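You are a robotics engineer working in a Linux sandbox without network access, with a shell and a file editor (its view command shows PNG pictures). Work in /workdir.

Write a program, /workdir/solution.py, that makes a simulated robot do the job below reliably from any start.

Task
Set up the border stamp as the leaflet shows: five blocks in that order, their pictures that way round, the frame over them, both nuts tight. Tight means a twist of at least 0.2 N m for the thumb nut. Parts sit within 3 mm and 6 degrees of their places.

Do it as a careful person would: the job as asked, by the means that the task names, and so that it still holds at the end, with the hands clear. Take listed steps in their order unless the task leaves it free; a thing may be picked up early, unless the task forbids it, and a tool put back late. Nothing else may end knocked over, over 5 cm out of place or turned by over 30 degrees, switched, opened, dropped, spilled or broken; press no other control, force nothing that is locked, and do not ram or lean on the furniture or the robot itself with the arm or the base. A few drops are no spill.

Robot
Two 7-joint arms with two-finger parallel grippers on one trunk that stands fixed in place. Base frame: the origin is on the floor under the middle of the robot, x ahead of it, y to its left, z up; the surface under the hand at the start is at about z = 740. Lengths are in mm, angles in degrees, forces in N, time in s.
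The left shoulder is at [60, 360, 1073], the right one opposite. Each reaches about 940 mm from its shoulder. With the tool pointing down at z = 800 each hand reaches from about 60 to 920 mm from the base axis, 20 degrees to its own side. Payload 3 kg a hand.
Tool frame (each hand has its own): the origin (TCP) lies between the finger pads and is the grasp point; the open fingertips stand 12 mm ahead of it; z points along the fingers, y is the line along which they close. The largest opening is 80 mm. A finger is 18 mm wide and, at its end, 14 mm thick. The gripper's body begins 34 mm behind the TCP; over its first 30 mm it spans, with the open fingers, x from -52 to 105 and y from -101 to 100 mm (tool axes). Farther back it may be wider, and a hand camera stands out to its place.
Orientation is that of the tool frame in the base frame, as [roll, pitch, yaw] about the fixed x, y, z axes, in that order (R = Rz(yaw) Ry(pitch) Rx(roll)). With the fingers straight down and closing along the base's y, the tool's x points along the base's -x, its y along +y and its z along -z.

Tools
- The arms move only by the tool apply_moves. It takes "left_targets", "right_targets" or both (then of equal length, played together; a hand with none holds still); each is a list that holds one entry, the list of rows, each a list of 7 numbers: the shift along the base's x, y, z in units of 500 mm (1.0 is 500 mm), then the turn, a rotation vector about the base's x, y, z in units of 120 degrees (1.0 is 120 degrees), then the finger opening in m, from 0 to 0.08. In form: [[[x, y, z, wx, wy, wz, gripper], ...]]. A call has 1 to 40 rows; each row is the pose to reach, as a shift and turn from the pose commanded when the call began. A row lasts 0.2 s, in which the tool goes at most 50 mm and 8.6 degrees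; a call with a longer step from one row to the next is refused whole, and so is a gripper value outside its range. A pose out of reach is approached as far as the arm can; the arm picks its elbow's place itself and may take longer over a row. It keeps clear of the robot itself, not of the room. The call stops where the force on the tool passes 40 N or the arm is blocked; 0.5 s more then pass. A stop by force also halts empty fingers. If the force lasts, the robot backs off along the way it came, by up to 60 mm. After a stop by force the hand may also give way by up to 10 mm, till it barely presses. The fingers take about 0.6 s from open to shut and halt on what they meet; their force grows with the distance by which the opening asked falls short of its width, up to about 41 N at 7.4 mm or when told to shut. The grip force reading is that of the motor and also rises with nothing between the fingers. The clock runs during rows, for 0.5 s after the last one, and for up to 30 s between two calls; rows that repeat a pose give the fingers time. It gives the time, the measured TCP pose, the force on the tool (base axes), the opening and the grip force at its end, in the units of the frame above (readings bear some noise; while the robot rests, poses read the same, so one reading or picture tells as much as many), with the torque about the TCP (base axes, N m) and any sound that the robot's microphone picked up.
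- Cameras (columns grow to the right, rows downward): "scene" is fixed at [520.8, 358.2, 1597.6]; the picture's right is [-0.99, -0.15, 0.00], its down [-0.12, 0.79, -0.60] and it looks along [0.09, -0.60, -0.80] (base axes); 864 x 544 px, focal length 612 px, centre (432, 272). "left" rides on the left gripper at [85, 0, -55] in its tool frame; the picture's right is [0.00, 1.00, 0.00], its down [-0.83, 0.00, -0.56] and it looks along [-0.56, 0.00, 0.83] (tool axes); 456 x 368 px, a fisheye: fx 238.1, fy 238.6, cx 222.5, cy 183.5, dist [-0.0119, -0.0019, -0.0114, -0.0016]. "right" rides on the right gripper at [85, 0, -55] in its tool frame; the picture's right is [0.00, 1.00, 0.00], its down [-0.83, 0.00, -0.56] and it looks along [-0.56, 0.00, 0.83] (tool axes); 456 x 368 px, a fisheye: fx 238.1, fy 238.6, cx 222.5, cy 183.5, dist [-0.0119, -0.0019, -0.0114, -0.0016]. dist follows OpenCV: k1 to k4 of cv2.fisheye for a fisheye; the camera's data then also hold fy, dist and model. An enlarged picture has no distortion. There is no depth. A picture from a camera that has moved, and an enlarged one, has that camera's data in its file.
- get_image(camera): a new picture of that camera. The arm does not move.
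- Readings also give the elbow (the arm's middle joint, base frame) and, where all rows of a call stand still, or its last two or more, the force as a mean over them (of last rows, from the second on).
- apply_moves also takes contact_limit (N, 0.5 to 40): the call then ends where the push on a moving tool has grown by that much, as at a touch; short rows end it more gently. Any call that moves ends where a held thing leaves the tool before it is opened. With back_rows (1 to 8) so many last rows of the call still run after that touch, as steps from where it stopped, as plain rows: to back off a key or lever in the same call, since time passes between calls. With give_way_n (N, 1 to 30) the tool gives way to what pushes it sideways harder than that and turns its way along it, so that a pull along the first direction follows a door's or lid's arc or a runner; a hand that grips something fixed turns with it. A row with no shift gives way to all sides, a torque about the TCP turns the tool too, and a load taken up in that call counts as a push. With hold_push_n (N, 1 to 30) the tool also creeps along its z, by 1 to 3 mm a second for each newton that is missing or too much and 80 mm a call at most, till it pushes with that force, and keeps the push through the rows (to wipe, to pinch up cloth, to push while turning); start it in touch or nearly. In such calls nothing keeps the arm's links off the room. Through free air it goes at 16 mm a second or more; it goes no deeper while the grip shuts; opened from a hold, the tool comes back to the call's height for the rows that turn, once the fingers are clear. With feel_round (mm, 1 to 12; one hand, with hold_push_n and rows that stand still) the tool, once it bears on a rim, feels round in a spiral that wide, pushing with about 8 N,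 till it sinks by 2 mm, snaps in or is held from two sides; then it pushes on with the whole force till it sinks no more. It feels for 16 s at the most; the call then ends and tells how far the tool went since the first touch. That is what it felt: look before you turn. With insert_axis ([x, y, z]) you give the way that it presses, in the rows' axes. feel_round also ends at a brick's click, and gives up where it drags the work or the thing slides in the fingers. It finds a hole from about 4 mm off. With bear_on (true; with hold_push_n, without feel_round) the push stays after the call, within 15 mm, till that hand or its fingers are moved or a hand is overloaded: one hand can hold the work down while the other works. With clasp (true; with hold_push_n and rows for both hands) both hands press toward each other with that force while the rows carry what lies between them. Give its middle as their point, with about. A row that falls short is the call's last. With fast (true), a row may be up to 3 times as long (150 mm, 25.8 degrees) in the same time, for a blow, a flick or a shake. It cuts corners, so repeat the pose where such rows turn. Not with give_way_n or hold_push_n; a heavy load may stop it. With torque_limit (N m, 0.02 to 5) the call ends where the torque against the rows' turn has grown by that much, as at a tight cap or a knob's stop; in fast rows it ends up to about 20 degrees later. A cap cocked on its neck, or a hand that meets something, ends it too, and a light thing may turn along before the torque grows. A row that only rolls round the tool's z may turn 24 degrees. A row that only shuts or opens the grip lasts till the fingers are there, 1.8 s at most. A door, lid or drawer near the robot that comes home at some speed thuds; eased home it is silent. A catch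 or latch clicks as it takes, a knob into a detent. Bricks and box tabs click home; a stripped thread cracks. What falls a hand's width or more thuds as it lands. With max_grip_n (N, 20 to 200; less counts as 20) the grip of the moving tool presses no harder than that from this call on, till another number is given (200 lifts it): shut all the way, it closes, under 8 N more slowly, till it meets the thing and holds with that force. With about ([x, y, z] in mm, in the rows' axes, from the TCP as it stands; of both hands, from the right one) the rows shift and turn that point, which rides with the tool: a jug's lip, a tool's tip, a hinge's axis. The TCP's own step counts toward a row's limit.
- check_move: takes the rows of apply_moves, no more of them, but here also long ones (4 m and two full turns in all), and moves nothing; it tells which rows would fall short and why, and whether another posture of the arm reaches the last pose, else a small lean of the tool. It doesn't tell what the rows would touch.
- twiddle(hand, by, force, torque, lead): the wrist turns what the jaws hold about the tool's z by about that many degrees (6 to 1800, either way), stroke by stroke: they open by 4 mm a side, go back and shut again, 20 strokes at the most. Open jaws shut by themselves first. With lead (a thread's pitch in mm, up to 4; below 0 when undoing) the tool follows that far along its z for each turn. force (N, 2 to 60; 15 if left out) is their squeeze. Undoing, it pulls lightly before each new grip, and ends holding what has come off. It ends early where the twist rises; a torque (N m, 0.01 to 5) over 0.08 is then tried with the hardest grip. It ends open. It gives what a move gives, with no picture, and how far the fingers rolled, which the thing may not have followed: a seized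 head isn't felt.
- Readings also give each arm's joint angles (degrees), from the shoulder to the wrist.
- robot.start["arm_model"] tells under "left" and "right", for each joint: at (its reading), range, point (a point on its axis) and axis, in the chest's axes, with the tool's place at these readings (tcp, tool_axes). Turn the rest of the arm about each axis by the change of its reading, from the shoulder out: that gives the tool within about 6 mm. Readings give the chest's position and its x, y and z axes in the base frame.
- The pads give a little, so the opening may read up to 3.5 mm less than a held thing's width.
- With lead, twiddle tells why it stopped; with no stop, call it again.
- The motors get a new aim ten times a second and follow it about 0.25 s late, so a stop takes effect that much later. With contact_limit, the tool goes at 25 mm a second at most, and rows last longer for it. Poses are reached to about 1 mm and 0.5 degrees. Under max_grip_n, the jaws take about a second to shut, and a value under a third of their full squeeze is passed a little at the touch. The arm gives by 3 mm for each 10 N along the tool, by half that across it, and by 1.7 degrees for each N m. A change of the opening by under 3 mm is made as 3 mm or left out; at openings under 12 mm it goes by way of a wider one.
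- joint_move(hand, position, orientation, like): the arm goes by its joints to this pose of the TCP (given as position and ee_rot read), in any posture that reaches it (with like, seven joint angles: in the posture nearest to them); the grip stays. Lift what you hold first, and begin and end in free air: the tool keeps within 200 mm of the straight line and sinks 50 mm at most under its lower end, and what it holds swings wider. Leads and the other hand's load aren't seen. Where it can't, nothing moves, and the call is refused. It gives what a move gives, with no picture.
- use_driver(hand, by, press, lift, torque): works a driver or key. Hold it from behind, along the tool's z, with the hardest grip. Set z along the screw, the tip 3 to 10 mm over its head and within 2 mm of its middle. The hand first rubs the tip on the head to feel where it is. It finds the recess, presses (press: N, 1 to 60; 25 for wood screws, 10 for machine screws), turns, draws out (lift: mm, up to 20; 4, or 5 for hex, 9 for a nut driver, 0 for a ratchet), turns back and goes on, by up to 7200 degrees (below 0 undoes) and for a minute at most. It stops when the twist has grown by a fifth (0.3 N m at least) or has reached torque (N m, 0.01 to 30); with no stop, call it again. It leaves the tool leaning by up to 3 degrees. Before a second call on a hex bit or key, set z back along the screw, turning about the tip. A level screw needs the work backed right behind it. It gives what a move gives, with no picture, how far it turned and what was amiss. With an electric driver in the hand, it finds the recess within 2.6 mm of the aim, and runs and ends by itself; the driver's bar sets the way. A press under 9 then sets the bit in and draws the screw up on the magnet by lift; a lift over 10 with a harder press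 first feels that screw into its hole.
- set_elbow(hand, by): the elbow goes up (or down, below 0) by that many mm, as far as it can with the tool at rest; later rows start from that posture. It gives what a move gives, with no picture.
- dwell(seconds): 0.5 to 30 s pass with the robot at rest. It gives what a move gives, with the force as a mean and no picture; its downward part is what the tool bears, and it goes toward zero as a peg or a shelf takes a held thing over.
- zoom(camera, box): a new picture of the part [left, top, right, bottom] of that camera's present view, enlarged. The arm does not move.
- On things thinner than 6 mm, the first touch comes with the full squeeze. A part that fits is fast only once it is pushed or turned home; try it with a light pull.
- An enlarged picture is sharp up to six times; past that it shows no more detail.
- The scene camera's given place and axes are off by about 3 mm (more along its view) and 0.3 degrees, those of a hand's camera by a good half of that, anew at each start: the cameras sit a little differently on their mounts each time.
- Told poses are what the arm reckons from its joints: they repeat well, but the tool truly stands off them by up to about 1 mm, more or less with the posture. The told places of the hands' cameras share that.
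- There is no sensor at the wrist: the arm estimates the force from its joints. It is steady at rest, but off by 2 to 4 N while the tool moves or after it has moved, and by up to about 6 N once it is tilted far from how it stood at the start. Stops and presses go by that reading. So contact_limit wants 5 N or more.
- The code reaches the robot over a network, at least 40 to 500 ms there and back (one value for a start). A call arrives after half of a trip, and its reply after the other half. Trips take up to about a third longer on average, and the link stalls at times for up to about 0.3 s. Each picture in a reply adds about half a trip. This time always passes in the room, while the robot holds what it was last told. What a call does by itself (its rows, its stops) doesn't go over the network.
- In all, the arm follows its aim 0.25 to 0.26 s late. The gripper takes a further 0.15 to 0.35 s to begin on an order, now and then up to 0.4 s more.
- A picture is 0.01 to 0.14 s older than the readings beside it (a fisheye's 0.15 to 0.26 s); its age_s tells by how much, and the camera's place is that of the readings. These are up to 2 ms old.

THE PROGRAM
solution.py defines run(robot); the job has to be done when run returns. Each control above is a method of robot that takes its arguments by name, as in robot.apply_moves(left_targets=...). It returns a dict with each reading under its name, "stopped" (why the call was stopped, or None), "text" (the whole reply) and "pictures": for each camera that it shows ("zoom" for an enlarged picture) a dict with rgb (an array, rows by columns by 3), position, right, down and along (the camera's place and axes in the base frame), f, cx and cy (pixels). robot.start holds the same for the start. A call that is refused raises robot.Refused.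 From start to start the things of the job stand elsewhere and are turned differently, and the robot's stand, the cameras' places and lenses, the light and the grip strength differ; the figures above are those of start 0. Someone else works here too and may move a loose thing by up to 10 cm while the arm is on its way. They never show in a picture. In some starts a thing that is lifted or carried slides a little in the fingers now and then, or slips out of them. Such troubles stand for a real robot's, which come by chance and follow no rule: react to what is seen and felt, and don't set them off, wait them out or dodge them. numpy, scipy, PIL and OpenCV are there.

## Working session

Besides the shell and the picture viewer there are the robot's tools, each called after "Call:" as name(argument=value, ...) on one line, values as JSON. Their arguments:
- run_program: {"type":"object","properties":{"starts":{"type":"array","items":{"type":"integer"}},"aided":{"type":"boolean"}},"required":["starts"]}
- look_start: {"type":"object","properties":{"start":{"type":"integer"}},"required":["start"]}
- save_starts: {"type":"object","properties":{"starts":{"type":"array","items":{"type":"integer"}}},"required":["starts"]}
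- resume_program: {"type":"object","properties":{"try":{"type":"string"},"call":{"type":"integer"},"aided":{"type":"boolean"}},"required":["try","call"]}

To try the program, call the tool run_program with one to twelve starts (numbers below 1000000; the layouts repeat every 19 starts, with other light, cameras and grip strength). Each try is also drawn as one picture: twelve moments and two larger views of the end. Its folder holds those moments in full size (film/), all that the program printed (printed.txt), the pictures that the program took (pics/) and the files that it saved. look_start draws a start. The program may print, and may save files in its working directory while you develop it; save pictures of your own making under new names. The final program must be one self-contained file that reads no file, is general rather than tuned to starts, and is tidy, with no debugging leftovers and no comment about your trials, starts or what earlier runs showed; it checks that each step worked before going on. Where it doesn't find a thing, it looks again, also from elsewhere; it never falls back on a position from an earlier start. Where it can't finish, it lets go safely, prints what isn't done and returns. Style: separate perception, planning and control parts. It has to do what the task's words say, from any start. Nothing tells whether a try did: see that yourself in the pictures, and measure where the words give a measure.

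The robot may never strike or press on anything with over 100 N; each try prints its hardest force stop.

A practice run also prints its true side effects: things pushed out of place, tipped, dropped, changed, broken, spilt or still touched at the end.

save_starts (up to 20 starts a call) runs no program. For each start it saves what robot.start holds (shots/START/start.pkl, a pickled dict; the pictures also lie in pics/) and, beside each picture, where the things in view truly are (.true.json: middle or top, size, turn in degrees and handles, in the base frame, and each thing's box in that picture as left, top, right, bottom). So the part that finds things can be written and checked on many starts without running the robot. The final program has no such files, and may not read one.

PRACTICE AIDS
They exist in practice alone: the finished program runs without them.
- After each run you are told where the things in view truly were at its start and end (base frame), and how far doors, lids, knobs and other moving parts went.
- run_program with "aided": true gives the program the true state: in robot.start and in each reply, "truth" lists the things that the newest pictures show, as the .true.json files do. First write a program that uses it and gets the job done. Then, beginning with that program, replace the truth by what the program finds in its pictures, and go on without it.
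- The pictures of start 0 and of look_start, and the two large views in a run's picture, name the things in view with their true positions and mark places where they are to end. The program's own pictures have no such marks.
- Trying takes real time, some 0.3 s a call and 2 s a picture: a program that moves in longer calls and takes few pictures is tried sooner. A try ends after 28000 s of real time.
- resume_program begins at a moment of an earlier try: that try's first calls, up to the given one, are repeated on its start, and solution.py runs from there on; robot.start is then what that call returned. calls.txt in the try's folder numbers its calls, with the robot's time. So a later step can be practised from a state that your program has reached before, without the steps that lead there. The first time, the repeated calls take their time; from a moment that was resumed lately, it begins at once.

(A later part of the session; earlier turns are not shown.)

```bash
cd /workdir && cat src/p4_scene.py src/p5_arm.py
```

```text
# ======================================================================================
# Perception: what is known of each thing
# ======================================================================================

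HALF_TURNS = [np.eye(4), turn(Z, 180)]


class Part:
    """A loose thing. `pose` is how it is thought to lie; `seat` is its place in the holder's frame."""

    reversible = True   # whether it may be seated either way round
    level_within = 5.0  # a smaller tilt is taken to be an error of sight

    def __init__(self, name, seat=None):
        self.name, self.seat = name, seat
        self.pose = self.hint = None  # the hint is where to look for it first
        self.sure = False             # whether it has been seen closely since it last moved
        self.oriented = self.reversible
        self.seated = False
        self.threaded = False         # whether it is screwed on, so that it must not be lifted

    @property
    def place(self):
        return carry(self.pose, self.middle)

    def boxes(self):
        return self.shape.at(self.pose)

    def seats(self, holder):
        return [holder @ self.seat @ symmetry for symmetry in self.symmetries]

    def turned_like(self, pose, other):
        """Of the poses in which it looks just as in `pose`, the one nearest to the other."""
        symmetries = self.symmetries if self.oriented else HALF_TURNS
        return min((pose @ symmetry for symmetry in symmetries), key=lambda alike: pose_gap(alike, other)[1])

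    def settled(self, pose):
        """The pose that it falls into when it is let go on the table."""
        ups = [attitude[2, :3] for attitude in self.attitudes]
        up = max(ups, key=lambda up: up @ pose[2, :3])
        turned = turned_about(pose, swing(pose[:3, :3] @ up, Z), self.middle)
        return shift(z=TABLE_Z - self.shape.at(turned).lowest()) @ turned

    def expect(self, pose):
        self.pose, self.hint, self.sure = pose, carry(pose, self.middle), False

    def note(self, pose, views):
        """Takes in a pose that was fitted to these views."""
        level = tilt_of(pose) < self.level_within
        self.expect(turned_about(pose, swing(pose[:3, 2], Z), self.middle) if level else pose)
        self.sure = True

    def wants_another_look(self, views):
        return not views[-1].covers(self.boxes().corners()).all()

    def in_hand_field(self, pose, tool):
        """The middle and the width of a picture that shows how it lies in the fingers."""
        return carry(pose, self.middle), 0.85 * self.field

    def is_ready_to_seat(self):
        return self.oriented

    def is_in_seat(self, holder):
        seat = self.shape.at(self.turned_like(holder @ self.seat, self.pose))
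        return self.oriented and np.linalg.norm(seat.corners() - self.boxes().corners(), axis=2).max() < 4.5


class Block(Part):
    shape, middle, width, field = BLOCK, BLOCK_MIDDLE, BLOCK_WIDTH, 100.0
    entry, standoff, holder_sight = POCKET_DEPTH, (0.0, 0.0, POCKET_DEPTH + 12), (0.0, 0.0, POCKET_DEPTH)
    attitudes = [np.eye(4), turn(Y, 92), turn(Y, -92), turn(X, 98), turn(X, -98)]

    def __init__(self, colour, motif=None, pocket=None):
        self.reversible = motif is None or lopsidedness(motif) < 0.035
        super().__init__(f"{colour} block",
                         None if pocket is None else shift(POCKET_XS[pocket], 0, -POCKET_DEPTH))
        self.colour, self.motif, self.pocket = colour, motif, pocket
        self.symmetries = HALF_TURNS if self.reversible else HALF_TURNS[:1]

    def spot(self, views):
        return [found for view in views for found in spot_blocks(view, self.colour, TABLE_Z + 24)]

    def locate(self, views, near):
        return locate_block(views, self.colour, near)

    def refine(self, views, pose, spread):
        whole, matt = (fit_outline(views, block_outline(self.colour, glare), pose, (3, 2, 1, 0.5, 0.5),
                                   spread, 2 * spread) for glare in (0, 30))
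        return matt if matt.support > whole.support + 0.12 else whole

    def fit_held(self, view, tool, expected):
        across = max(np.r_[expected[:3, :3].T, -expected[:3, :3].T], key=lambda axis: axis @ tool[:3, 1])
        squared = turned_about(expected, swing(across, tool[:3, 1]), self.middle)
        return fit_in_fingers(view, block_outline(self.colour, glare=35), tool, squared, range(-30, 31, 6), 0.3)

    def note(self, pose, views):
        if not self.reversible:
            score = max((way_round(view, pose, self.motif) for view in views), key=abs)
            if abs(score) > 0.35 * lopsidedness(self.motif):
                pose, self.oriented = pose @ turn(Z, 0 if score > 0 else 180), True
        super().note(pose, views)

    def is_ready_to_seat(self):
        return self.oriented and tilt_of(self.pose) < 1

    def wants_another_look(self, views):
        stands_plainly = tilt_of(self.pose) < 1 and self.pose[2, 3] < TABLE_Z + 20
        return (super().wants_another_look(views) or (not self.oriented and tilt_of(self.pose) < 45)
                or (len(views) < 2 and not stands_plainly))


class Nut(Part):
    shape, middle, width, field = NUT, NUT_HEIGHT / 2 * Z, 25.6, 80.0
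    entry, standoff = STUD_PLAIN_END, (0.0, 0.0, STUD_PLAIN_END + 25)
    symmetries = [turn(Z, angle) for angle in np.arange(NUT_FLUTES) * 360 / NUT_FLUTES]
    attitudes = [np.eye(4), *(turn(Y, 90) @ symmetry for symmetry in symmetries), turn(X, 180)]

    def __init__(self):
        super().__init__("nut", shift(z=STUD_HEIGHT - STUD_PLAIN_END))
        self.run_down = self.tight = False

    def turned_like(self, pose, other):
        return pose_of((swing(other[:3, 2], pose[:3, 2]) @ other)[:3, :3], pose[:3, 3])

    def spot(self, views):
        return [found for view in views for found in spot_nuts(view, TABLE_Z + 18)]

    def locate(self, views, near):
        return locate_nut(views, near)

    def refine(self, views, pose, spread):
        return refine_nut(views, pose, spread, min(2 * spread, 3.0))

    def fit_held(self, view, tool, expected):
        fit = refine_nut([view], expected, 3.0, 3.0)
        afresh = locate_nut([view], carry(expected, self.middle)) if fit.support < 0.85 else None
        return fit if afresh is None or afresh.support < fit.support + 0.04 else afresh

    def wants_another_look(self, views):
        return super().wants_another_look(views) or len(views) < 2

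    def gap_to_frame(self):
        return self.pose[2, 3] - HOLDER_Z - FRAME_SEAT_Z - FRAME_SIZE[2]

    def is_in_seat(self, holder):
        offset = carry(invert(holder @ self.seat), self.pose[:3, 3])
        return np.hypot(*offset[:2]) < 8.0 and -10.0 < offset[2] < 2.5 and tilt_of(self.pose) < 12


class Frame(Part):
    shape, middle, width, field = FRAME, FRAME_SIZE[2] / 2 * Z, FRAME_SIZE[1], 300.0
    entry = BLOCK_TOP + BLOCK_RELIEF - POCKET_DEPTH
    standoff, holder_sight = (0.0, -50.0, entry + 18), (0.0, 0.0, 0.0)
    attitudes = [np.eye(4)]
    symmetries = HALF_TURNS
    level_within = 1.0

    def __init__(self):
        super().__init__("frame", shift(z=FRAME_SEAT_Z))

    def spot(self, views):
        poses = (spot_frame(views, TABLE_Z + height) for height in FRAME_LEVELS)
        return [(1.0, pose[:3, 3]) for pose in itertools.islice((p for p in poses if p is not None), 1)]

    def locate(self, views, near):
        return locate_frame(views)

    def refine(self, views, pose, spread):
        return fit_outline(views, frame_outline, pose, (3, 2, 1, 0.5, 0.5), spread, 2 * spread)

    def fit_held(self, view, tool, expected):
        return fit_in_fingers(view, frame_outline, tool, expected, range(-15, 16, 3), 10.0)

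    def wants_another_look(self, views):
        return views[-1].covers(self.boxes().corners()).mean() < 0.5

    def in_hand_field(self, pose, tool):
        return carry(pose, self.middle) + 55 * tool[:3, 0], 130.0


class Scene:
    """The holder, the leaflet and the parts, and the room that they leave."""

    GROUND_GIVE = 2.0  # the ground is modelled this much too low, as fingertips may come close to it

    def __init__(self):
        self.holder = self.leaflet = self.frame = None
        self.holder_sure = False
        self.parts, self.nuts = [], []

    def list_parts(self, row):
        """Sets up the parts in the order of their use, and the spare blocks after them."""
        self.frame, self.nuts = Frame(), [Nut() for _ in STUD_XS]
        self.parts = [Block(colour, motif, pocket) for pocket, (colour, motif) in enumerate(row)]
        self.parts += [self.frame, *self.nuts] + [Block(colour) for colour in COLOURS if colour not in dict(row)]

    def share_out_studs(self):
        """Gives each nut the stud on its own side."""
        nuts = sorted(self.nuts, key=lambda nut: carry(invert(self.holder), nut.place)[0])
        for nut, x, side in zip(nuts, STUD_XS, ("left", "right")):
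            nut.name, nut.seat[0, 3] = f"{side} nut", x

    def twins_of(self, part):
        return [nut for nut in self.nuts if nut is not part] if part in self.nuts else []

    def blocks_in_row(self):
        return [part for part in self.parts if isinstance(part, Block) and part.seat is not None]

    def empty_pockets(self):
        taken = [block.pocket for block in self.blocks_in_row() if block.seated]
        return [pocket for pocket in range(len(POCKET_XS)) if pocket not in taken]

    def note_holder(self, pose):
        """Takes in the holder's pose. The parts in it go with it, and after a long way all parts are in doubt."""
        pose = shift(*pose[:2, 3], HOLDER_Z) @ turn(Z, heading(pose[:3, 0]))
        for part in self.parts:
            sure = part.sure and max(pose_gap(pose, self.holder)) < 4.0
            if part.pose is not None and (part.seated or part.threaded):
                seat = part.turned_like(pose @ part.seat, part.pose)
                part.expect(shift(z=part.pose[2, 3] - seat[2, 3]) @ seat)
            part.sure = sure
        self.holder = pose

    def doubt_around(self, place):
        """Takes in that something may have been shifted near a place."""
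        for part in self.parts:
            if part.pose is not None and np.linalg.norm((part.place - place)[:2]) < 130:
                part.sure = False

    def note_fall(self, part):
        """Takes in that a part has fallen from where it was, and may have hit others."""
        self.doubt_around(part.place)
        part.hint, part.pose = np.r_[part.place[:2], TABLE_Z + 20], None

    def fixtures(self):
        """The table, the board with the holder, the leaflet and the bounds of the work place."""
        boxes = Boxes.spanning((250, 1500, -1200, 1200, TABLE_Z - 100, TABLE_Z - self.GROUND_GIVE))
        if self.holder is None:
            return boxes + Boxes.spanning((800, 1500, -1200, 1200, TABLE_Z, TABLE_Z + 200))
        length, width, top = MAT_SIZE[0] / 2 + 3, MAT_SIZE[1] / 2 + 3, TABLE_Z + MAT_SIZE[2] - HOLDER_Z
        board = HOLDER + FRAME_RESTS + Boxes.spanning(
            (-length, length, -width, width, top - 20, top - self.GROUND_GIVE), (594, 700, -600, 600, -100, 700))
        leaflet = (LEAFLET.at(self.leaflet) if self.leaflet is not None else
                   Boxes.spanning((-500, 500, 0, 297, -60, 0)).at(self.holder @ shift(0, 120, -53) @ turn(X, 63)))
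        return boxes + board.at(self.holder) + leaflet

    def _part_boxes(self, without, seated=()):
        boxes = Boxes()
        for part in self.parts:
            if part in seated:
                boxes += part.shape.at(self.holder @ part.seat)
            elif part.pose is not None and part not in without:
                boxes += part.boxes()
        return boxes

    def obstacles(self, without=(), seated=()):
        """Everything but the parts `without`, with the parts `seated` taken to be in their seats."""
        return self.fixtures() + self._part_boxes(without, seated)

    def screens(self, without):
        """What may hide a part, or the holder if `without` names none, from a camera."""
        return self._part_boxes(without) + (HOLDER.at(self.holder) if any(without) else Boxes())


# ======================================================================================
# Planning: the arms
# ======================================================================================

DOWN = pose_of(np.diag([-1.0, 1.0, -1.0]))  # fingers down, camera on the robot's side
FINGERTIP = 12.0                            # ahead of the TCP
PAD_MIDDLE = 3.0 * Z
CAMERA_MOUNT = np.array([85.0, 0.0, -55.0])
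GRIPPER_BODY = Boxes.spanning(
    (-22, 22, -101, 101, -60, -34), (-29, 29, -103, 103, -112, -60), (-52, -29, -17, 17, -82, -45),
    (79, 110, -17, 17, -82, -48), (29, 85, -8, 8, -97, -68), (-45, 45, -100, 90, -150, -108),
    (-45, 45, -45, 45, -260, -150))


def finger_boxes(opening):
    """Both fingers in the tool frame: the pad and two steps of the slanting shank."""
    spans = []
    for side in (-1, 1):
        for half, inner, outer, low, high in ((9, 0, 14, -6, FINGERTIP), (10, 7, 20, -15, -6),
                                              (11, 10, 26, -34, -15)):
            spans.append((-half, half, side * (opening / 2 + inner), side * (opening / 2 + outer),
                          low, high))
    return Boxes.spanning(*spans)


class ArmModel:
    """Kinematics of one arm, to tell which poses it reaches with its elbow up."""

    STRETCH = 714.0  # shoulder to wrist, a little short of straight
    JOINT_MARGIN = np.array([5, 5, 5, 5, 90, 40, 10.0])  # keeps the wrist from flipping, too
    LINK_RADIUS = 62.0

    def __init__(self, start, side):
        model = start["arm_model"][side]
        chest = pose_of(np.transpose(start["chest axes"]), start["chest position"])
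        self.zero = np.array(model["at"], float)
        self.limits = np.array(model["range"], float)
        self.points = carry(chest, model["point"])
        self.axes = unit(np.array(model["axis"]) @ chest[:3, :3].T)
        self.tool = chest @ pose_of(np.transpose(model["tool_axes"]), model["tcp"])
        self.shoulder = self.points[0]
        wrist = carry(invert(self.tool), self.points[5])
        self.wrist_behind, self.wrist_beside = -wrist[2], np.hypot(*wrist[:2])

    def forward(self, joints):
        """The tool's pose, and a point and the axis of each joint."""
        chain, points, axes = np.eye(4), np.empty((7, 3)), np.empty((7, 3))
        for k, angle in enumerate(joints - self.zero):
            points[k], axes[k] = carry(chain, self.points[k]), chain[:3, :3] @ self.axes[k]
            step = turn(self.axes[k], angle)
            step[:3, 3] = self.points[k] - step[:3, :3] @ self.points[k]
            chain = chain @ step
        return chain @ self.tool, points, axes

    def _first_guess(self, target):
        joints = np.array([0.0, 20.0, 0.0, 100.0, 0.0, 60.0, 0.0])
        joints[0] = heading(target[:3, 3] - self.shoulder) * np.sign(self.axes[0, 2])
        tool, _, axes = self.forward(joints)
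        aligned = swing(tool[:3, 2], target[:3, 2]) @ tool
        joints[6] = rotation_vector(target[:3, :3] @ aligned[:3, :3].T) @ target[:3, 2]
        joints[6] *= np.sign(axes[6] @ tool[:3, 2])
        return joints

    def within_stretch(self, target):
        """Whether the wrist, which sits behind and beside the tool's axis, is near enough."""
        behind = carry(target, (0, 0, -self.wrist_behind)) - self.shoulder
        along = behind @ target[:3, 2]
        across = np.sqrt(behind @ behind - along ** 2) - self.wrist_beside
        return np.hypot(along, across) < self.STRETCH + 4

    def solve(self, target):
        """Joint angles for a pose, or None where it is not comfortably within reach."""
        if not self.within_stretch(target):
            return None
        joints = self._first_guess(target)
        for _ in range(25):
            tool, points, axes = self.forward(joints)
            error = np.r_[(target[:3, 3] - tool[:3, 3]) / 300,
                          np.radians(rotation_vector(target[:3, :3] @ tool[:3, :3].T)),
                          -0.05 * np.radians(joints[2])]
            if np.abs(error[:6]).max() < 2e-3:
                break
            slopes = np.vstack([np.cross(axes, tool[:3, 3] - points).T / 300, axes.T,
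                                0.05 * np.eye(7)[2]])
            step = np.linalg.solve(slopes.T @ slopes + 1e-3 * np.eye(7), slopes.T @ error)
            joints = joints + np.degrees(step) / max(1.0, np.abs(step).max() / 0.5)
            joints[3] = max(joints[3], 30.0)
        else:
            return None
        middle = self.limits.mean(1)
        joints = middle + wrap(joints - middle)
        spare = np.ptp(self.limits, axis=1) / 2 - np.abs(joints - middle)
        if (spare < self.JOINT_MARGIN).any() or np.linalg.norm(points[4] - self.shoulder) > self.STRETCH:
            return None
        return joints

    def forearm_clearance(self, joints, obstacles):
        points = self.forward(joints)[1]
        return obstacles.distance(np.linspace(points[3], points[4], 6)).min() - self.LINK_RADIUS


def stance_of(pose):
    """A tool pose as place, lean (a level rotation vector) and yaw, which blend well."""
    lean = swing(-Z, pose[:3, 2])
    return np.r_[pose[:3, 3], rotation_vector(lean)[:2], heading(-lean[:3, :3].T @ pose[:3, 0])]


def pose_from(stance):
    lean = np.r_[stance[3:5], 0.0]
    return shift(*stance[:3]) @ turn(unit(lean), np.linalg.norm(lean)) @ turn(Z, stance[5]) @ DOWN


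def straight_rows(first, last, step):
    """Poses on the straight way between two that lie close together, one for each row."""
    spin = rotation_vector(last[:3, :3] @ first[:3, :3].T)
    way, angle = last[:3, 3] - first[:3, 3], np.linalg.norm(spin)
    count = int(np.ceil(max(np.linalg.norm(way) / step, angle / 6.0, 1.0)))
    return [shift(*way * part) @ turned_in_place(first, turn(unit(spin), angle * part))
            for part in np.arange(1, count + 1) / count]


def rows_between(stances, step=45.0):
    """Poses through the stances, close enough for one row each, with a pause at each corner."""
    poses = []
    for a, b in zip(stances, stances[1:]):
        change = b - a
        turning = np.linalg.norm(change[3:5]) + abs(change[5])
        if np.linalg.norm(change[:3]) + turning < 0.01:
            continue
        count = int(np.ceil(max(np.linalg.norm(change[:3]) / step, turning / 8.0)))
        poses += poses[-1:] + [pose_from(a + change * k / count) for k in range(1, count + 1)]
    return poses or [pose_from(stances[-1])]


def plan_route(arm, pose, joints, target, shape, keep_outs):
    """Rows that take the tool, of this shape, to the target in free air; None if there are none.

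    `keep_outs` holds pairs of boxes and the gap to keep from them, which may narrow near the ends.
    """
    goal_joints = arm.solve(target)
    if goal_joints is None:
        return None
    first, last = stance_of(pose), stance_of(target)
    change = (goal_joints - joints) * np.sign(arm.axes[:, 2])
    expected = change[0] + change[2] + change[6]
    last[5] = first[5] + expected + wrap(last[5] - first[5] - expected)

    def keeps_clear(rows, boxes, gap):
        at_first, at_last = (shape.at(end).clearance(boxes) - 0.5 for end in (pose, target))
        return all(shape.at(row).clearance(boxes) >= min(gap, at_first + 0.25 * level_distance(row, pose),
                                                         at_last + 0.25 * level_distance(row, target))
                   for row in rows)

    def drawn_back(stance, height, pull):
        moved = stance.copy()
        moved[2] = max(stance[2], height)
        moved[:2] -= pull * unit(stance[:2] - arm.shoulder[:2])
        return moved

    ways = [[first, last]]
    for pull, rise in itertools.product((0, 90, 180), (140, 200)):
        height = TABLE_Z + rise
        ways.append([first, drawn_back(first, height, 0), drawn_back(first, height, pull),
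                     drawn_back(last, height, pull), drawn_back(last, height, 0), last])
    for way in ways:
        rows = rows_between(way)
        if (all(pose_gap(row, pose)[0] < 60 or arm.within_stretch(row) for row in rows)
                and all(keeps_clear(rows_between(way, step=15.0), *keep_out) for keep_out in keep_outs)):
            return rows
    return None
```

```bash
cd /workdir && cat src/p6_plan.py src/p7_control.py
```

```text
# ======================================================================================
# Planning: where to look from
# ======================================================================================

# Loose things may lie anywhere up to this height, known or not.
CLUTTER = Boxes.spanning((250, 1500, -1200, 1200, TABLE_Z - 100, TABLE_Z + 47))


def plan_view(arm, pose, point, distance, obstacles, elevation=60.0, earlier=(), yaws=range(-180, 180, 15)):
    """A tool pose near the present one whose camera sees a point, from another side than `earlier`."""
    shape = GRIPPER_BODY + finger_boxes(80)
    present = stance_of(pose)
    options = []
    for yaw, (pitch, slant), stretch in itertools.product(
            yaws, ((0, 20), (0, 30), (0, 42), (12, 22), (-15, 18), (-15, 35), (-30, 25)),
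            (1.0, 1.3, 1.7)):
        axes = (turn(Z, yaw) @ turn(Y, pitch) @ DOWN)[:3, :3]
        ray = axes @ (-np.sin(np.radians(slant)), 0.0, np.cos(np.radians(slant)))
        eye = point - stretch * distance * ray
        tool = pose_of(axes, eye - axes @ CAMERA_MOUNT)
        cost = (abs(wrap(yaw - present[5])) / 90 + abs(90 - slant + pitch - elevation) / 10 + abs(pitch) / 30
                + 5 * (stretch - 1) + sum(max(0.0, 40 - angle_between(eye - point, other - point))
                                          for other in earlier) / 6)
        if arm.within_stretch(tool):
            cost += 8 * obstacles.near(point, 200).hide(eye, point + CORNERS * (12, 12, 5), 12).mean()
            options.append((cost, tool))
    for _, tool in sorted(options, key=lambda option: option[0]):
        if shape.at(tool).clearance(obstacles + CLUTTER) > 18 and arm.solve(tool) is not None:
            return tool
    return None


# ======================================================================================
# Planning: grasps and the steps that bring a part to its seat
# ======================================================================================

APPROACH = 50.0  # the straight way along the fingers to a grasp and back
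LIFT = 55.0


@dataclass(eq=False)
class Grasp:
    tool: np.ndarray     # the tool's pose in the part's frame
    width: float
    cost: float
    seats: bool = False  # whether the part can be put into its seat when held so
    skew: float = 0.0    # the hand comes turned by this much, and the part follows as the fingers shut

    def on(self, pose):
        """The tool's pose for taking a part that lies so."""
        tool = pose @ self.tool
        return turned_about(tool, turn(Z, self.skew), PAD_MIDDLE) if self.skew else tool

    def openings(self):
        return [self.width + 0.5 * abs(self.skew) + play for play in (15, 7)]


@dataclass
class Step:
    """One pick and place; the part goes to `rest` on the table, or into its seat if that is None."""
    side: str
    grasp: Grasp
    opening: float
    rest: np.ndarray | None = None


def block_grasps(holds, pitches):
    """Grasps round each (frame, width, cost); the fingers shut along that frame's y, at its origin."""
    for (hold, width, cost), pitch, back in itertools.product(holds, pitches, (0, 4, 7)):
        tool = hold @ turn(Y, pitch) @ DOWN @ shift(*-PAD_MIDDLE - back * Z)
        by_body = width == BLOCK_WIDTH
        if GRIPPER_BODY.at(tool).clearance(BLOCK) > 4 and (not by_body or (
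                carry(tool, PAD_MIDDLE)[2] < 33.5 and finger_boxes(width).at(tool).clearance(BLOCK_FOOT) > 1.5)):
            yield pitch, Grasp(tool, width, cost + back / 8)


@cache
def grasps_of(kind):
    """The plain ways to hold a part."""
    grasps = []
    if kind is Block:
        for spin in range(0, 360, 90):
            holds = [(shift(z=height) @ turn(Z, spin), BLOCK_WIDTH, (height - 24) / 8) for height in (24, 29)]
            grasps += [replace(grasp, cost=grasp.cost + abs(pitch) / 40, seats=spin % 180 == 0 and abs(pitch) <= 20)
                       for pitch, grasp in block_grasps(holds, range(-130, 131, 10))]
    elif kind is Nut:
        for symmetry, pitch, back in itertools.product(Nut.symmetries, range(-100, 101, 10), (8, 10.5, 5)):
            tool = shift(z=9) @ symmetry @ turn(Y, pitch) @ DOWN @ shift(z=-back)
            grasps.append(Grasp(tool, Nut.width, abs(pitch) / 25 + abs(back - 8) / 5, abs(pitch) <= 20))
    else:
        for symmetry, along, pitch, roll, back in itertools.product(
                Frame.symmetries, (0, -15, 15, -30, 30), (0, -8, 8), (0, -6, 6), (0.7, 2.0)):
            tool = shift(along) @ symmetry @ turn(Y, pitch) @ turn(X, roll) @ DOWN @ shift(z=-FINGERTIP - back)
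            cost = abs(along) / 10 + abs(pitch) / 4 + abs(roll) / 2 + back
            grasps.append(Grasp(tool, Frame.width, cost, pitch == roll == 0))
    return grasps


@cache
def awkward_grasps_of(kind):
    """Ways to get a part out of a tight or far spot, or off its back."""
    if kind is Block:  # low on its body, by its foot or its ends, and askew
        length = BLOCK_TOP + BLOCK_RELIEF
        holds = [(shift(z=length / 2) @ turn(X, side), length, 2.0) for side in (-90, 90)]
        for spin in range(0, 360, 90):
            holds += [(shift(z=height) @ turn(Z, spin), BLOCK_WIDTH, 0.0) for height in (20, 26)]
            holds.append((shift(z=4) @ turn(Z, spin), 22.0 if spin % 180 else 28.0, 1.0))
        return [replace(grasp, cost=grasp.cost + abs(skew) / 10, skew=skew)
                for _, grasp in block_grasps(holds, range(-180, 180, 10)) for skew in range(-24, 25, 12)]
    if kind is Nut:  # from the side of its boss, and by its faces
        holds = [(shift(z=6.5) @ symmetry, Nut.width, range(120, 241, 5)) for symmetry in Nut.symmetries]
        holds += [(shift(*Nut.middle) @ turn(X, side), NUT_HEIGHT, range(0, 360, 10)) for side in (-90, 90)]
        return [Grasp(hold @ turn(Y, pitch) @ DOWN @ shift(z=-back), width, back / 5)
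                for hold, width, pitches in holds for pitch in pitches for back in (7, 10)]
    return []


@cache
def approach_shapes(opening):
    """The room that the fingers and the gripper's body take up on their way to a grasp."""
    return finger_boxes(opening).swept_back(APPROACH), GRIPPER_BODY.swept_back(APPROACH)


def lean_of(tool):
    return angle_between(tool[:3, 2], -Z)


def standing_on_table(part, attitude, spot):
    pose = attitude @ shift(*-part.middle)
    return shift(spot[0], spot[1], TABLE_Z - part.shape.at(pose).lowest()) @ pose


class Planner:
    """Chooses the next step for a part: into its seat if it can, else by way of the table."""

    FINGER_GAP, BODY_GAP = 2.4, 6.0
    STEEPEST = 60.0  # the tool leans no more than this

    def __init__(self, scene, arms):
        self.scene, self.arms = scene, arms
        self.barred = []  # tool poses at which something went wrong

    def spare_room(self, tool, opening, obstacles):
        """How much more room than it needs the gripper has at a pose and on its way there."""
        fingers, body = approach_shapes(opening)
        spare = fingers.at(tool).clearance(obstacles.near(tool[:3, 3], 120)) - self.FINGER_GAP
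        return spare if spare < 0 else min(spare, body.at(tool).clearance(obstacles) - self.BODY_GAP)

    def reaches(self, side, tool, obstacles):
        arm = self.arms[side]
        if any(distance < 10 and angle < 7 for distance, angle in (pose_gap(tool, bad) for bad in self.barred)):
            return False
        for pose in (tool, tool @ shift(z=-APPROACH), shift(z=LIFT) @ tool):
            joints = arm.solve(pose)
            if joints is None or arm.forearm_clearance(joints, obstacles) < 0:
                return False
        return True

    def can_work_at(self, side, tool, opening, obstacles):
        return (self.arms[side].within_stretch(tool) and self.spare_room(tool, opening, obstacles) >= 0
                and self.reaches(side, tool, obstacles))

    def picks(self, side, part, pose, obstacles, grasps, margin=0.0):
        """The grasps that take the part where it lies, the best first, as (grasp, opening)."""
        queue = []
        for number, grasp in enumerate(grasps):
            _, closing, pointing = pose[2, :3] @ grasp.tool[:3, :3]
            lean = np.degrees(np.arccos(min(-pointing, 1.0)))
            if lean < self.STEEPEST and abs(closing) < 0.5 and self.arms[side].within_stretch(grasp.on(pose)):
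                queue.append((grasp.cost + lean / 30, number, None))
        heapq.heapify(queue)
        while queue:
            cost, number, opening = heapq.heappop(queue)
            grasp = grasps[number]
            tool = grasp.on(pose)
            if opening is None:
                around = obstacles + part.shape.at(pose) if grasp.skew else obstacles
                for narrow, opening in enumerate(grasp.openings()):
                    spare = self.spare_room(tool, opening, around)
                    if spare >= margin:
                        heapq.heappush(queue, (cost + narrow + max(0.0, 3 - spare) / 3, number, opening))
                        break
            elif self.reaches(side, tool, obstacles):
                yield grasp, opening

    def seat_for(self, side, part, held, obstacles):
        """The seat for a part that lies so in the hand, with the camera on the holder's right."""
        holder = self.scene.holder
        seat = max(part.seats(holder), key=lambda seat: (seat @ invert(held))[:3, 0] @ holder[:3, 0])
        tool = seat @ invert(held)
        fits = tool[:3, 0] @ holder[:3, 0] > 0.8 and self.can_work_at(side, tool, part.width + 12, obstacles)
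        return seat if fits else None

    def straight_to_seat(self, part, pose, obstacles):
        grasps = [grasp for grasp in grasps_of(type(part)) if grasp.seats]
        for side in self.arms:
            for grasp, opening in self.picks(side, part, pose, obstacles, grasps):
                if self.seat_for(side, part, invert(grasp.tool), self.scene.fixtures()) is not None:
                    return Step(side, grasp, opening)
        return None

    def free_spots(self, part, near):
        """Places on the table in front of the mat with room for the part, the nearest first."""
        spots = [carry(self.scene.holder, (x, y, TABLE_Z - HOLDER_Z + 10))
                 for x in range(-300, 301, 50) for y in (-185, -235, -285)]
        others = Boxes()
        for other in self.scene.parts:
            if other is not part and other.pose is not None:
                others += other.boxes()
        gaps = others.distance(np.array(spots))
        spots = [spot for spot, gap in zip(spots, gaps) if gap > 55 and spot[0] > 390]
        return sorted(spots, key=lambda spot: np.linalg.norm(spot - near))[:7:2] or spots

    def rest_for(self, side, part, held, opening, attitude, pose, obstacles, suits=lambda rest: True):
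        """Where the hand can let go of a part so that it settles in this attitude; None if nowhere."""
        closing = invert(held)[:3, 1]
        most = 25 if attitude[2, 2] > 0.9 else 15  # from this lean it still rocks back
        for lean in sorted(range(-most, most + 1, 5), key=abs):
            leaning = attitude @ turn(closing, lean)
            tool = standing_on_table(part, leaning, (0, 0)) @ invert(held)
            if (lean_of(tool) < self.STEEPEST and abs(tool[2, 1]) < 0.5
                    and finger_boxes(opening).at(tool).lowest() > TABLE_Z + 0.4
                    and GRIPPER_BODY.at(tool).lowest() > TABLE_Z + self.BODY_GAP):
                break
        else:
            return None
        present = heading((pose @ invert(held))[:3, 1]) - heading(tool[:3, 1])
        for spot, change in itertools.product(self.free_spots(part, carry(pose, part.middle)),
                                              sorted(range(-180, 180, 20), key=abs)):
            spin = turn(Z, present + change)
            rest = standing_on_table(part, spin @ leaning, spot)
            if (part.shape.at(shift(z=25) @ rest).clearance(obstacles) > 12
                    and part.shape.at(shift(z=3) @ rest).clearance(obstacles) > 4.5
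                    and self.can_work_at(side, rest @ invert(held), opening, obstacles)
                    and suits(standing_on_table(part, spin @ attitude, spot))):
                return rest
        return None

    def by_way_of_table(self, part, pose, obstacles, grasps, attitudes, suits=lambda rest: True):
        for side in self.arms:
            for grasp, opening in self.picks(side, part, pose, obstacles, grasps):
                for attitude in attitudes:
                    rest = self.rest_for(side, part, invert(grasp.tool), opening, attitude, pose, obstacles, suits)
                    if rest is not None:
                        return Step(side, grasp, opening, rest)
        return None

    def step_aside(self, part):
        """A step that lays the part on the table, from where its way on is as short as can be."""
        obstacles, plain = self.scene.obstacles(without=[part]), grasps_of(type(part))
        turns = (-12, 0, 12) if part.oriented else (-12, 0, 12, 168, 180, 192)
        upright = [attitude for attitude in part.attitudes if attitude[2, 2] > 0.9]
        lying = [attitude for attitude in part.attitudes if abs(attitude[2, 2]) < 0.9]

        def can_be_seated(rest):
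            return all(self.straight_to_seat(part, turned_in_place(rest, turn(Z, angle)), obstacles) for angle in turns)

        def can_be_stood_up(rest):
            return self.by_way_of_table(part, rest, obstacles, plain, upright) is not None

        steps = (self.by_way_of_table(part, part.pose, obstacles, grasps, attitudes, suits)
                 for grasps in (plain, awkward_grasps_of(type(part)))
                 for attitudes, suits in ((upright, can_be_seated), (lying, can_be_stood_up)))
        return next(filter(None, steps), None)

    def next_step(self, part):
        obstacles = self.scene.obstacles(without=[part])
        step = self.straight_to_seat(part, part.pose, obstacles) if part.is_ready_to_seat() else None
        return step or self.step_aside(part)

    def can_take(self, part, obstacles, margin=0.0):
        return any(next(self.picks(side, part, part.pose, obstacles, grasps_of(type(part)), margin), None)
                   for side in self.arms)

    def would_be_shut_in(self, part, earlier):
        """Whether the parts that are seated before it would keep the hand from this one."""
        obstacles = self.scene.obstacles(without=[part], seated=earlier)
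        if isinstance(part, Frame):
            return self.straight_to_seat(part, part.pose, obstacles) is None
        return not self.can_take(part, obstacles, margin=1.5)

    def neighbour_in_the_way(self, part):
        """A loose part of the job that can be taken and keeps the hand from this one, or None."""
        loose = [other for other in self.scene.parts
                 if other is not part and other.seat is not None and not (other.seated or other.threaded)
                 and other.pose is not None
                 and np.linalg.norm(other.place - part.place) < 200
                 and self.can_take(other, self.scene.obstacles(without=[other]))]
        loose.sort(key=lambda other: np.linalg.norm(other.place - part.place))
        for count in range(1, len(loose) + 1):
            if self.can_take(part, self.scene.obstacles(without=[part] + loose[:count])):
                return loose[count - 1]
        return None

    def rest_as_held(self, side, part, held, opening, planned):
        """A pose on the table for the part in the hand, like the planned one if there is any."""
        obstacles = self.scene.obstacles(without=[part])
        attitudes = part.attitudes
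        if planned is not None:
            tool = planned @ invert(held)
            if (finger_boxes(opening).at(tool).lowest() > TABLE_Z - 1.0
                    and self.spare_room(tool, opening, obstacles) > -1.5 and self.reaches(side, tool, obstacles)):
                return planned
            attitudes = sorted(attitudes, key=lambda attitude: -attitude[2, :3] @ planned[2, :3])
        rests = (self.rest_for(side, part, held, opening, attitude, part.pose, obstacles) for attitude in attitudes)
        return next((rest for rest in rests if rest is not None), None)


# ======================================================================================
# Control: one hand and its camera
# ======================================================================================

class Mishap(Exception):
    """Something went wrong that another attempt may put right."""


class Hand:
    """Moves one arm, works its gripper and takes its pictures."""

    def __init__(self, robot, side):
        self.robot, self.side = robot, side
        self.arm = ArmModel(robot.start, side)
        self.opening = 80.0
        self._note(robot.start)
        picture = robot.start["pictures"][side]
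        self.camera = Camera(picture)
        self._first_view, self._first_pose = View(picture, self.camera), self.pose

    def _note(self, reply):
        def reading(name):
            return np.array(reply[f"{self.side}_{name}"], float)

        axes = Rotation.from_euler("xyz", reading("ee_rot"), degrees=True).as_matrix()
        self.pose = pose_of(axes, reading("position"))
        self.joints, self.width = reading("joint angles"), float(reading("width"))
        self.stopped = reply.get("stopped") or ""

    def shape(self):
        return GRIPPER_BODY + finger_boxes(self.width)

    def follow(self, poses, **options):
        """Runs through the poses, one a row; tells whether nothing stopped it."""
        for k in range(0, len(poses), 20):
            rows = [[*((pose[:3, 3] - self.pose[:3, 3]) / 500).tolist(),
                     *(rotation_vector(pose[:3, :3] @ self.pose[:3, :3].T) / 120).tolist(),
                     self.opening / 1000] for pose in poses[k:k + 20]]
            self._note(self.robot.apply_moves(**{f"{self.side}_targets": [rows]}, **options))
            if self.stopped or pose_gap(self.pose, poses[k:k + 20][-1])[0] > 15:
                return False
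        return True

    def glide(self, target, step=20.0, rest=2, **options):
        """Goes straight to a pose close by."""
        return self.follow(straight_rows(self.pose, target, step) + [target] * rest, **options)

    def settle(self, target):
        """Takes out what is left of the way to a pose in free air."""
        for _ in range(3):
            distance, angle = pose_gap(self.pose, target)
            if distance < 0.2 and angle < 0.15:
                break
            self.glide(target)

    def ease_to(self, target, step=4.0, push=8.0):
        """Goes straight to a pose or until it touches something; returns how far short it ends."""
        self.glide(target, step, rest=0, contact_limit=push)
        return pose_gap(self.pose, target)[0]

    def feel_for_hole(self, radius):
        self.follow([self.pose] * 3, hold_push_n=9, feel_round=radius, insert_axis=[0, 0, -1])

    def change_posture(self, target):
        """Goes by the joints to the posture that the arm's model has for a pose."""
        angles = Rotation.from_matrix(target[:3, :3]).as_euler("xyz", degrees=True)
        self._note(self.robot.joint_move(hand=self.side, position=target[:3, 3].tolist(),
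                                         orientation=angles.tolist(), like=self.arm.solve(target).tolist()))

    def set_opening(self, opening):
        self.opening = float(opening)
        self.follow([self.pose] * 3)

    def screw_down(self, angle):
        """Runs the nut between the fingers down its thread; tells whether it stopped short of this angle."""
        self._note(self.robot.twiddle(hand=self.side, by=min(angle, 1080.0), force=15, lead=STUD_PITCH))
        self.opening = self.width
        return bool(self.stopped)

    def meets_torque(self, torque, angle):
        """Turns what the fingers hold by up to this angle, clockwise from above; tells if it takes this torque."""
        self.follow([self.pose @ turn(Z, part * angle) for part in np.linspace(0.05, 1, 20)], torque_limit=torque)
        return "torque grew" in self.stopped

    def look(self, load=Boxes()):
        reply = self.robot.get_image(camera=self.side)
        return View(reply["pictures"][self.side], self.camera, self.shape().at(self.pose) + load)

    def zoom(self, point, field, others=Boxes()):
        """An enlarged picture of a field this wide round a point."""
        lens = self._first_view
        point = carry(self._first_pose @ invert(self.pose), point)
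        half = float(np.clip(field / 2 / lens.pixel_size(point), 30, lens.size.min() / 2 - 1))
        middle = np.clip(lens.project(point), half, lens.size - half)
        box = [int(edge) for edge in np.r_[middle - half, middle + half]]
        reply = self.robot.zoom(camera=self.side, box=box)
        return View(reply["pictures"]["zoom"], self.camera, self.shape().at(self.pose), others)


# ======================================================================================
# Control: moving through the scene, one hand at a time
# ======================================================================================

class Mover:
    """Works the hand in use. `load` is the part in it and `held` that part's pose in the tool frame."""

    PARKED = {"right": shift(380, -420, 1050) @ DOWN, "left": shift(380, 450, 1060) @ DOWN}

    def __init__(self, robot, scene):
        self.scene = scene
        self.hands = {side: Hand(robot, side) for side in self.PARKED}
        self.hand = self.hands["left"]
        self.load = self.held = None

    def use(self, side):
        if side != self.hand.side:
            self.park()
            self.hand = self.hands[side]
        return self.hand

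    def park(self):
        self.travel(self.PARKED[self.hand.side])

    def travel(self, target):
        """Goes to a pose through free air."""
        hand = self.hand
        if max(pose_gap(hand.pose, target)) < 1.0:
            return
        shape = GRIPPER_BODY + finger_boxes(max(hand.width, hand.opening))
        if self.load is not None:
            shape += self.load.shape.at(self.held)
        keep_outs = [(self.scene.obstacles(without=[self.load]), 18.0), (CLUTTER, 4.0)]
        rows = plan_route(hand.arm, hand.pose, hand.joints, target, shape, keep_outs)
        if rows is None:
            raise Mishap("there is no free way for the hand")
        hand.follow(rows + [target] * 2)
        self.check_load()
        if hand.stopped:
            raise Mishap(f"the hand was stopped on its way: {hand.stopped}")
        if max(pose_gap(hand.pose, target)) > 4.0:
            self._recover_posture(target)

    def _recover_posture(self, target):
        hand = self.hand
        high = pose_of(target[:3, :3], self.PARKED[hand.side][:3, 3] + 100 * X)
        if hand.pose[2, 3] < TABLE_Z + 200:
            hand.glide(shift(z=TABLE_Z + 200 - hand.pose[2, 3]) @ hand.pose)
        if hand.arm.solve(high) is not None:
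            hand.change_posture(high)
        raise Mishap("the arm fell short of its aim")

    def check_load(self):
        """Notes where the load was last, and raises a Mishap if it has left the fingers."""
        part = self.load
        if part is not None:
            part.pose = self.hand.pose @ self.held
            if self.hand.width < 10 or "left the tool" in self.hand.stopped:
                self.load = None
                self.scene.note_fall(part)
                raise Mishap(f"the {part.name} has slipped out of the fingers")

    def reach_for(self, tool):
        """Goes along the fingers to a grasp; backs off and raises a Mishap if something is in the way."""
        hand, before = self.hand, tool @ shift(z=-25)
        if hand.ease_to(before, step=10) < 3.0:
            hand.settle(before)
            if hand.ease_to(tool) < 2.5:
                return
        hand.glide(tool @ shift(z=-APPROACH))
        raise Mishap("the fingers met something on their way to a grasp")

    def grip(self, part, width):
        """Shuts the fingers on a part; lets go and raises a Mishap if they don't come to this width."""
        opening = self.hand.opening
        self.hand.set_opening(0)
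        part.sure = False
        if abs(self.hand.width - width) > 3.5:
            self.let_go(opening)
            raise Mishap(f"the fingers did not get a proper hold of the {part.name}")

    def pick_up(self, part, pose, width):
        """Grips the part, which comes to this pose as the fingers shut, and lifts it."""
        hand = self.hand
        held = invert(hand.pose) @ pose
        self.grip(part, width)
        self.load, self.held, part.seated = part, held, False
        hand.glide(shift(z=LIFT) @ hand.pose, step=12)
        self.check_load()

    def let_go(self, opening):
        self.load = None
        self.hand.set_opening(opening)
        self.hand.glide(self.hand.pose @ shift(z=-APPROACH), step=12)

    def lower_to(self, tool, start, step=2.0):
        """Takes the load straight down to a tool pose until it bears; returns how much too high it stays."""
        hand, above = self.hand, shift(z=start) @ tool
        if hand.ease_to(above, step=5) < 3.0:
            hand.settle(above)
            self.check_load()
            hand.ease_to(shift(z=-3) @ tool, step, push=7)
        self.check_load()
        return hand.pose[2, 3] - tool[2, 3]

    def rise(self):
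        """Goes straight up, out of reach of whatever lies about."""
        hand = self.hand
        height = TABLE_Z + 130 - hand.pose[2, 3]
        if height > 0:
            hand.glide(shift(z=height) @ hand.pose, step=12)
```

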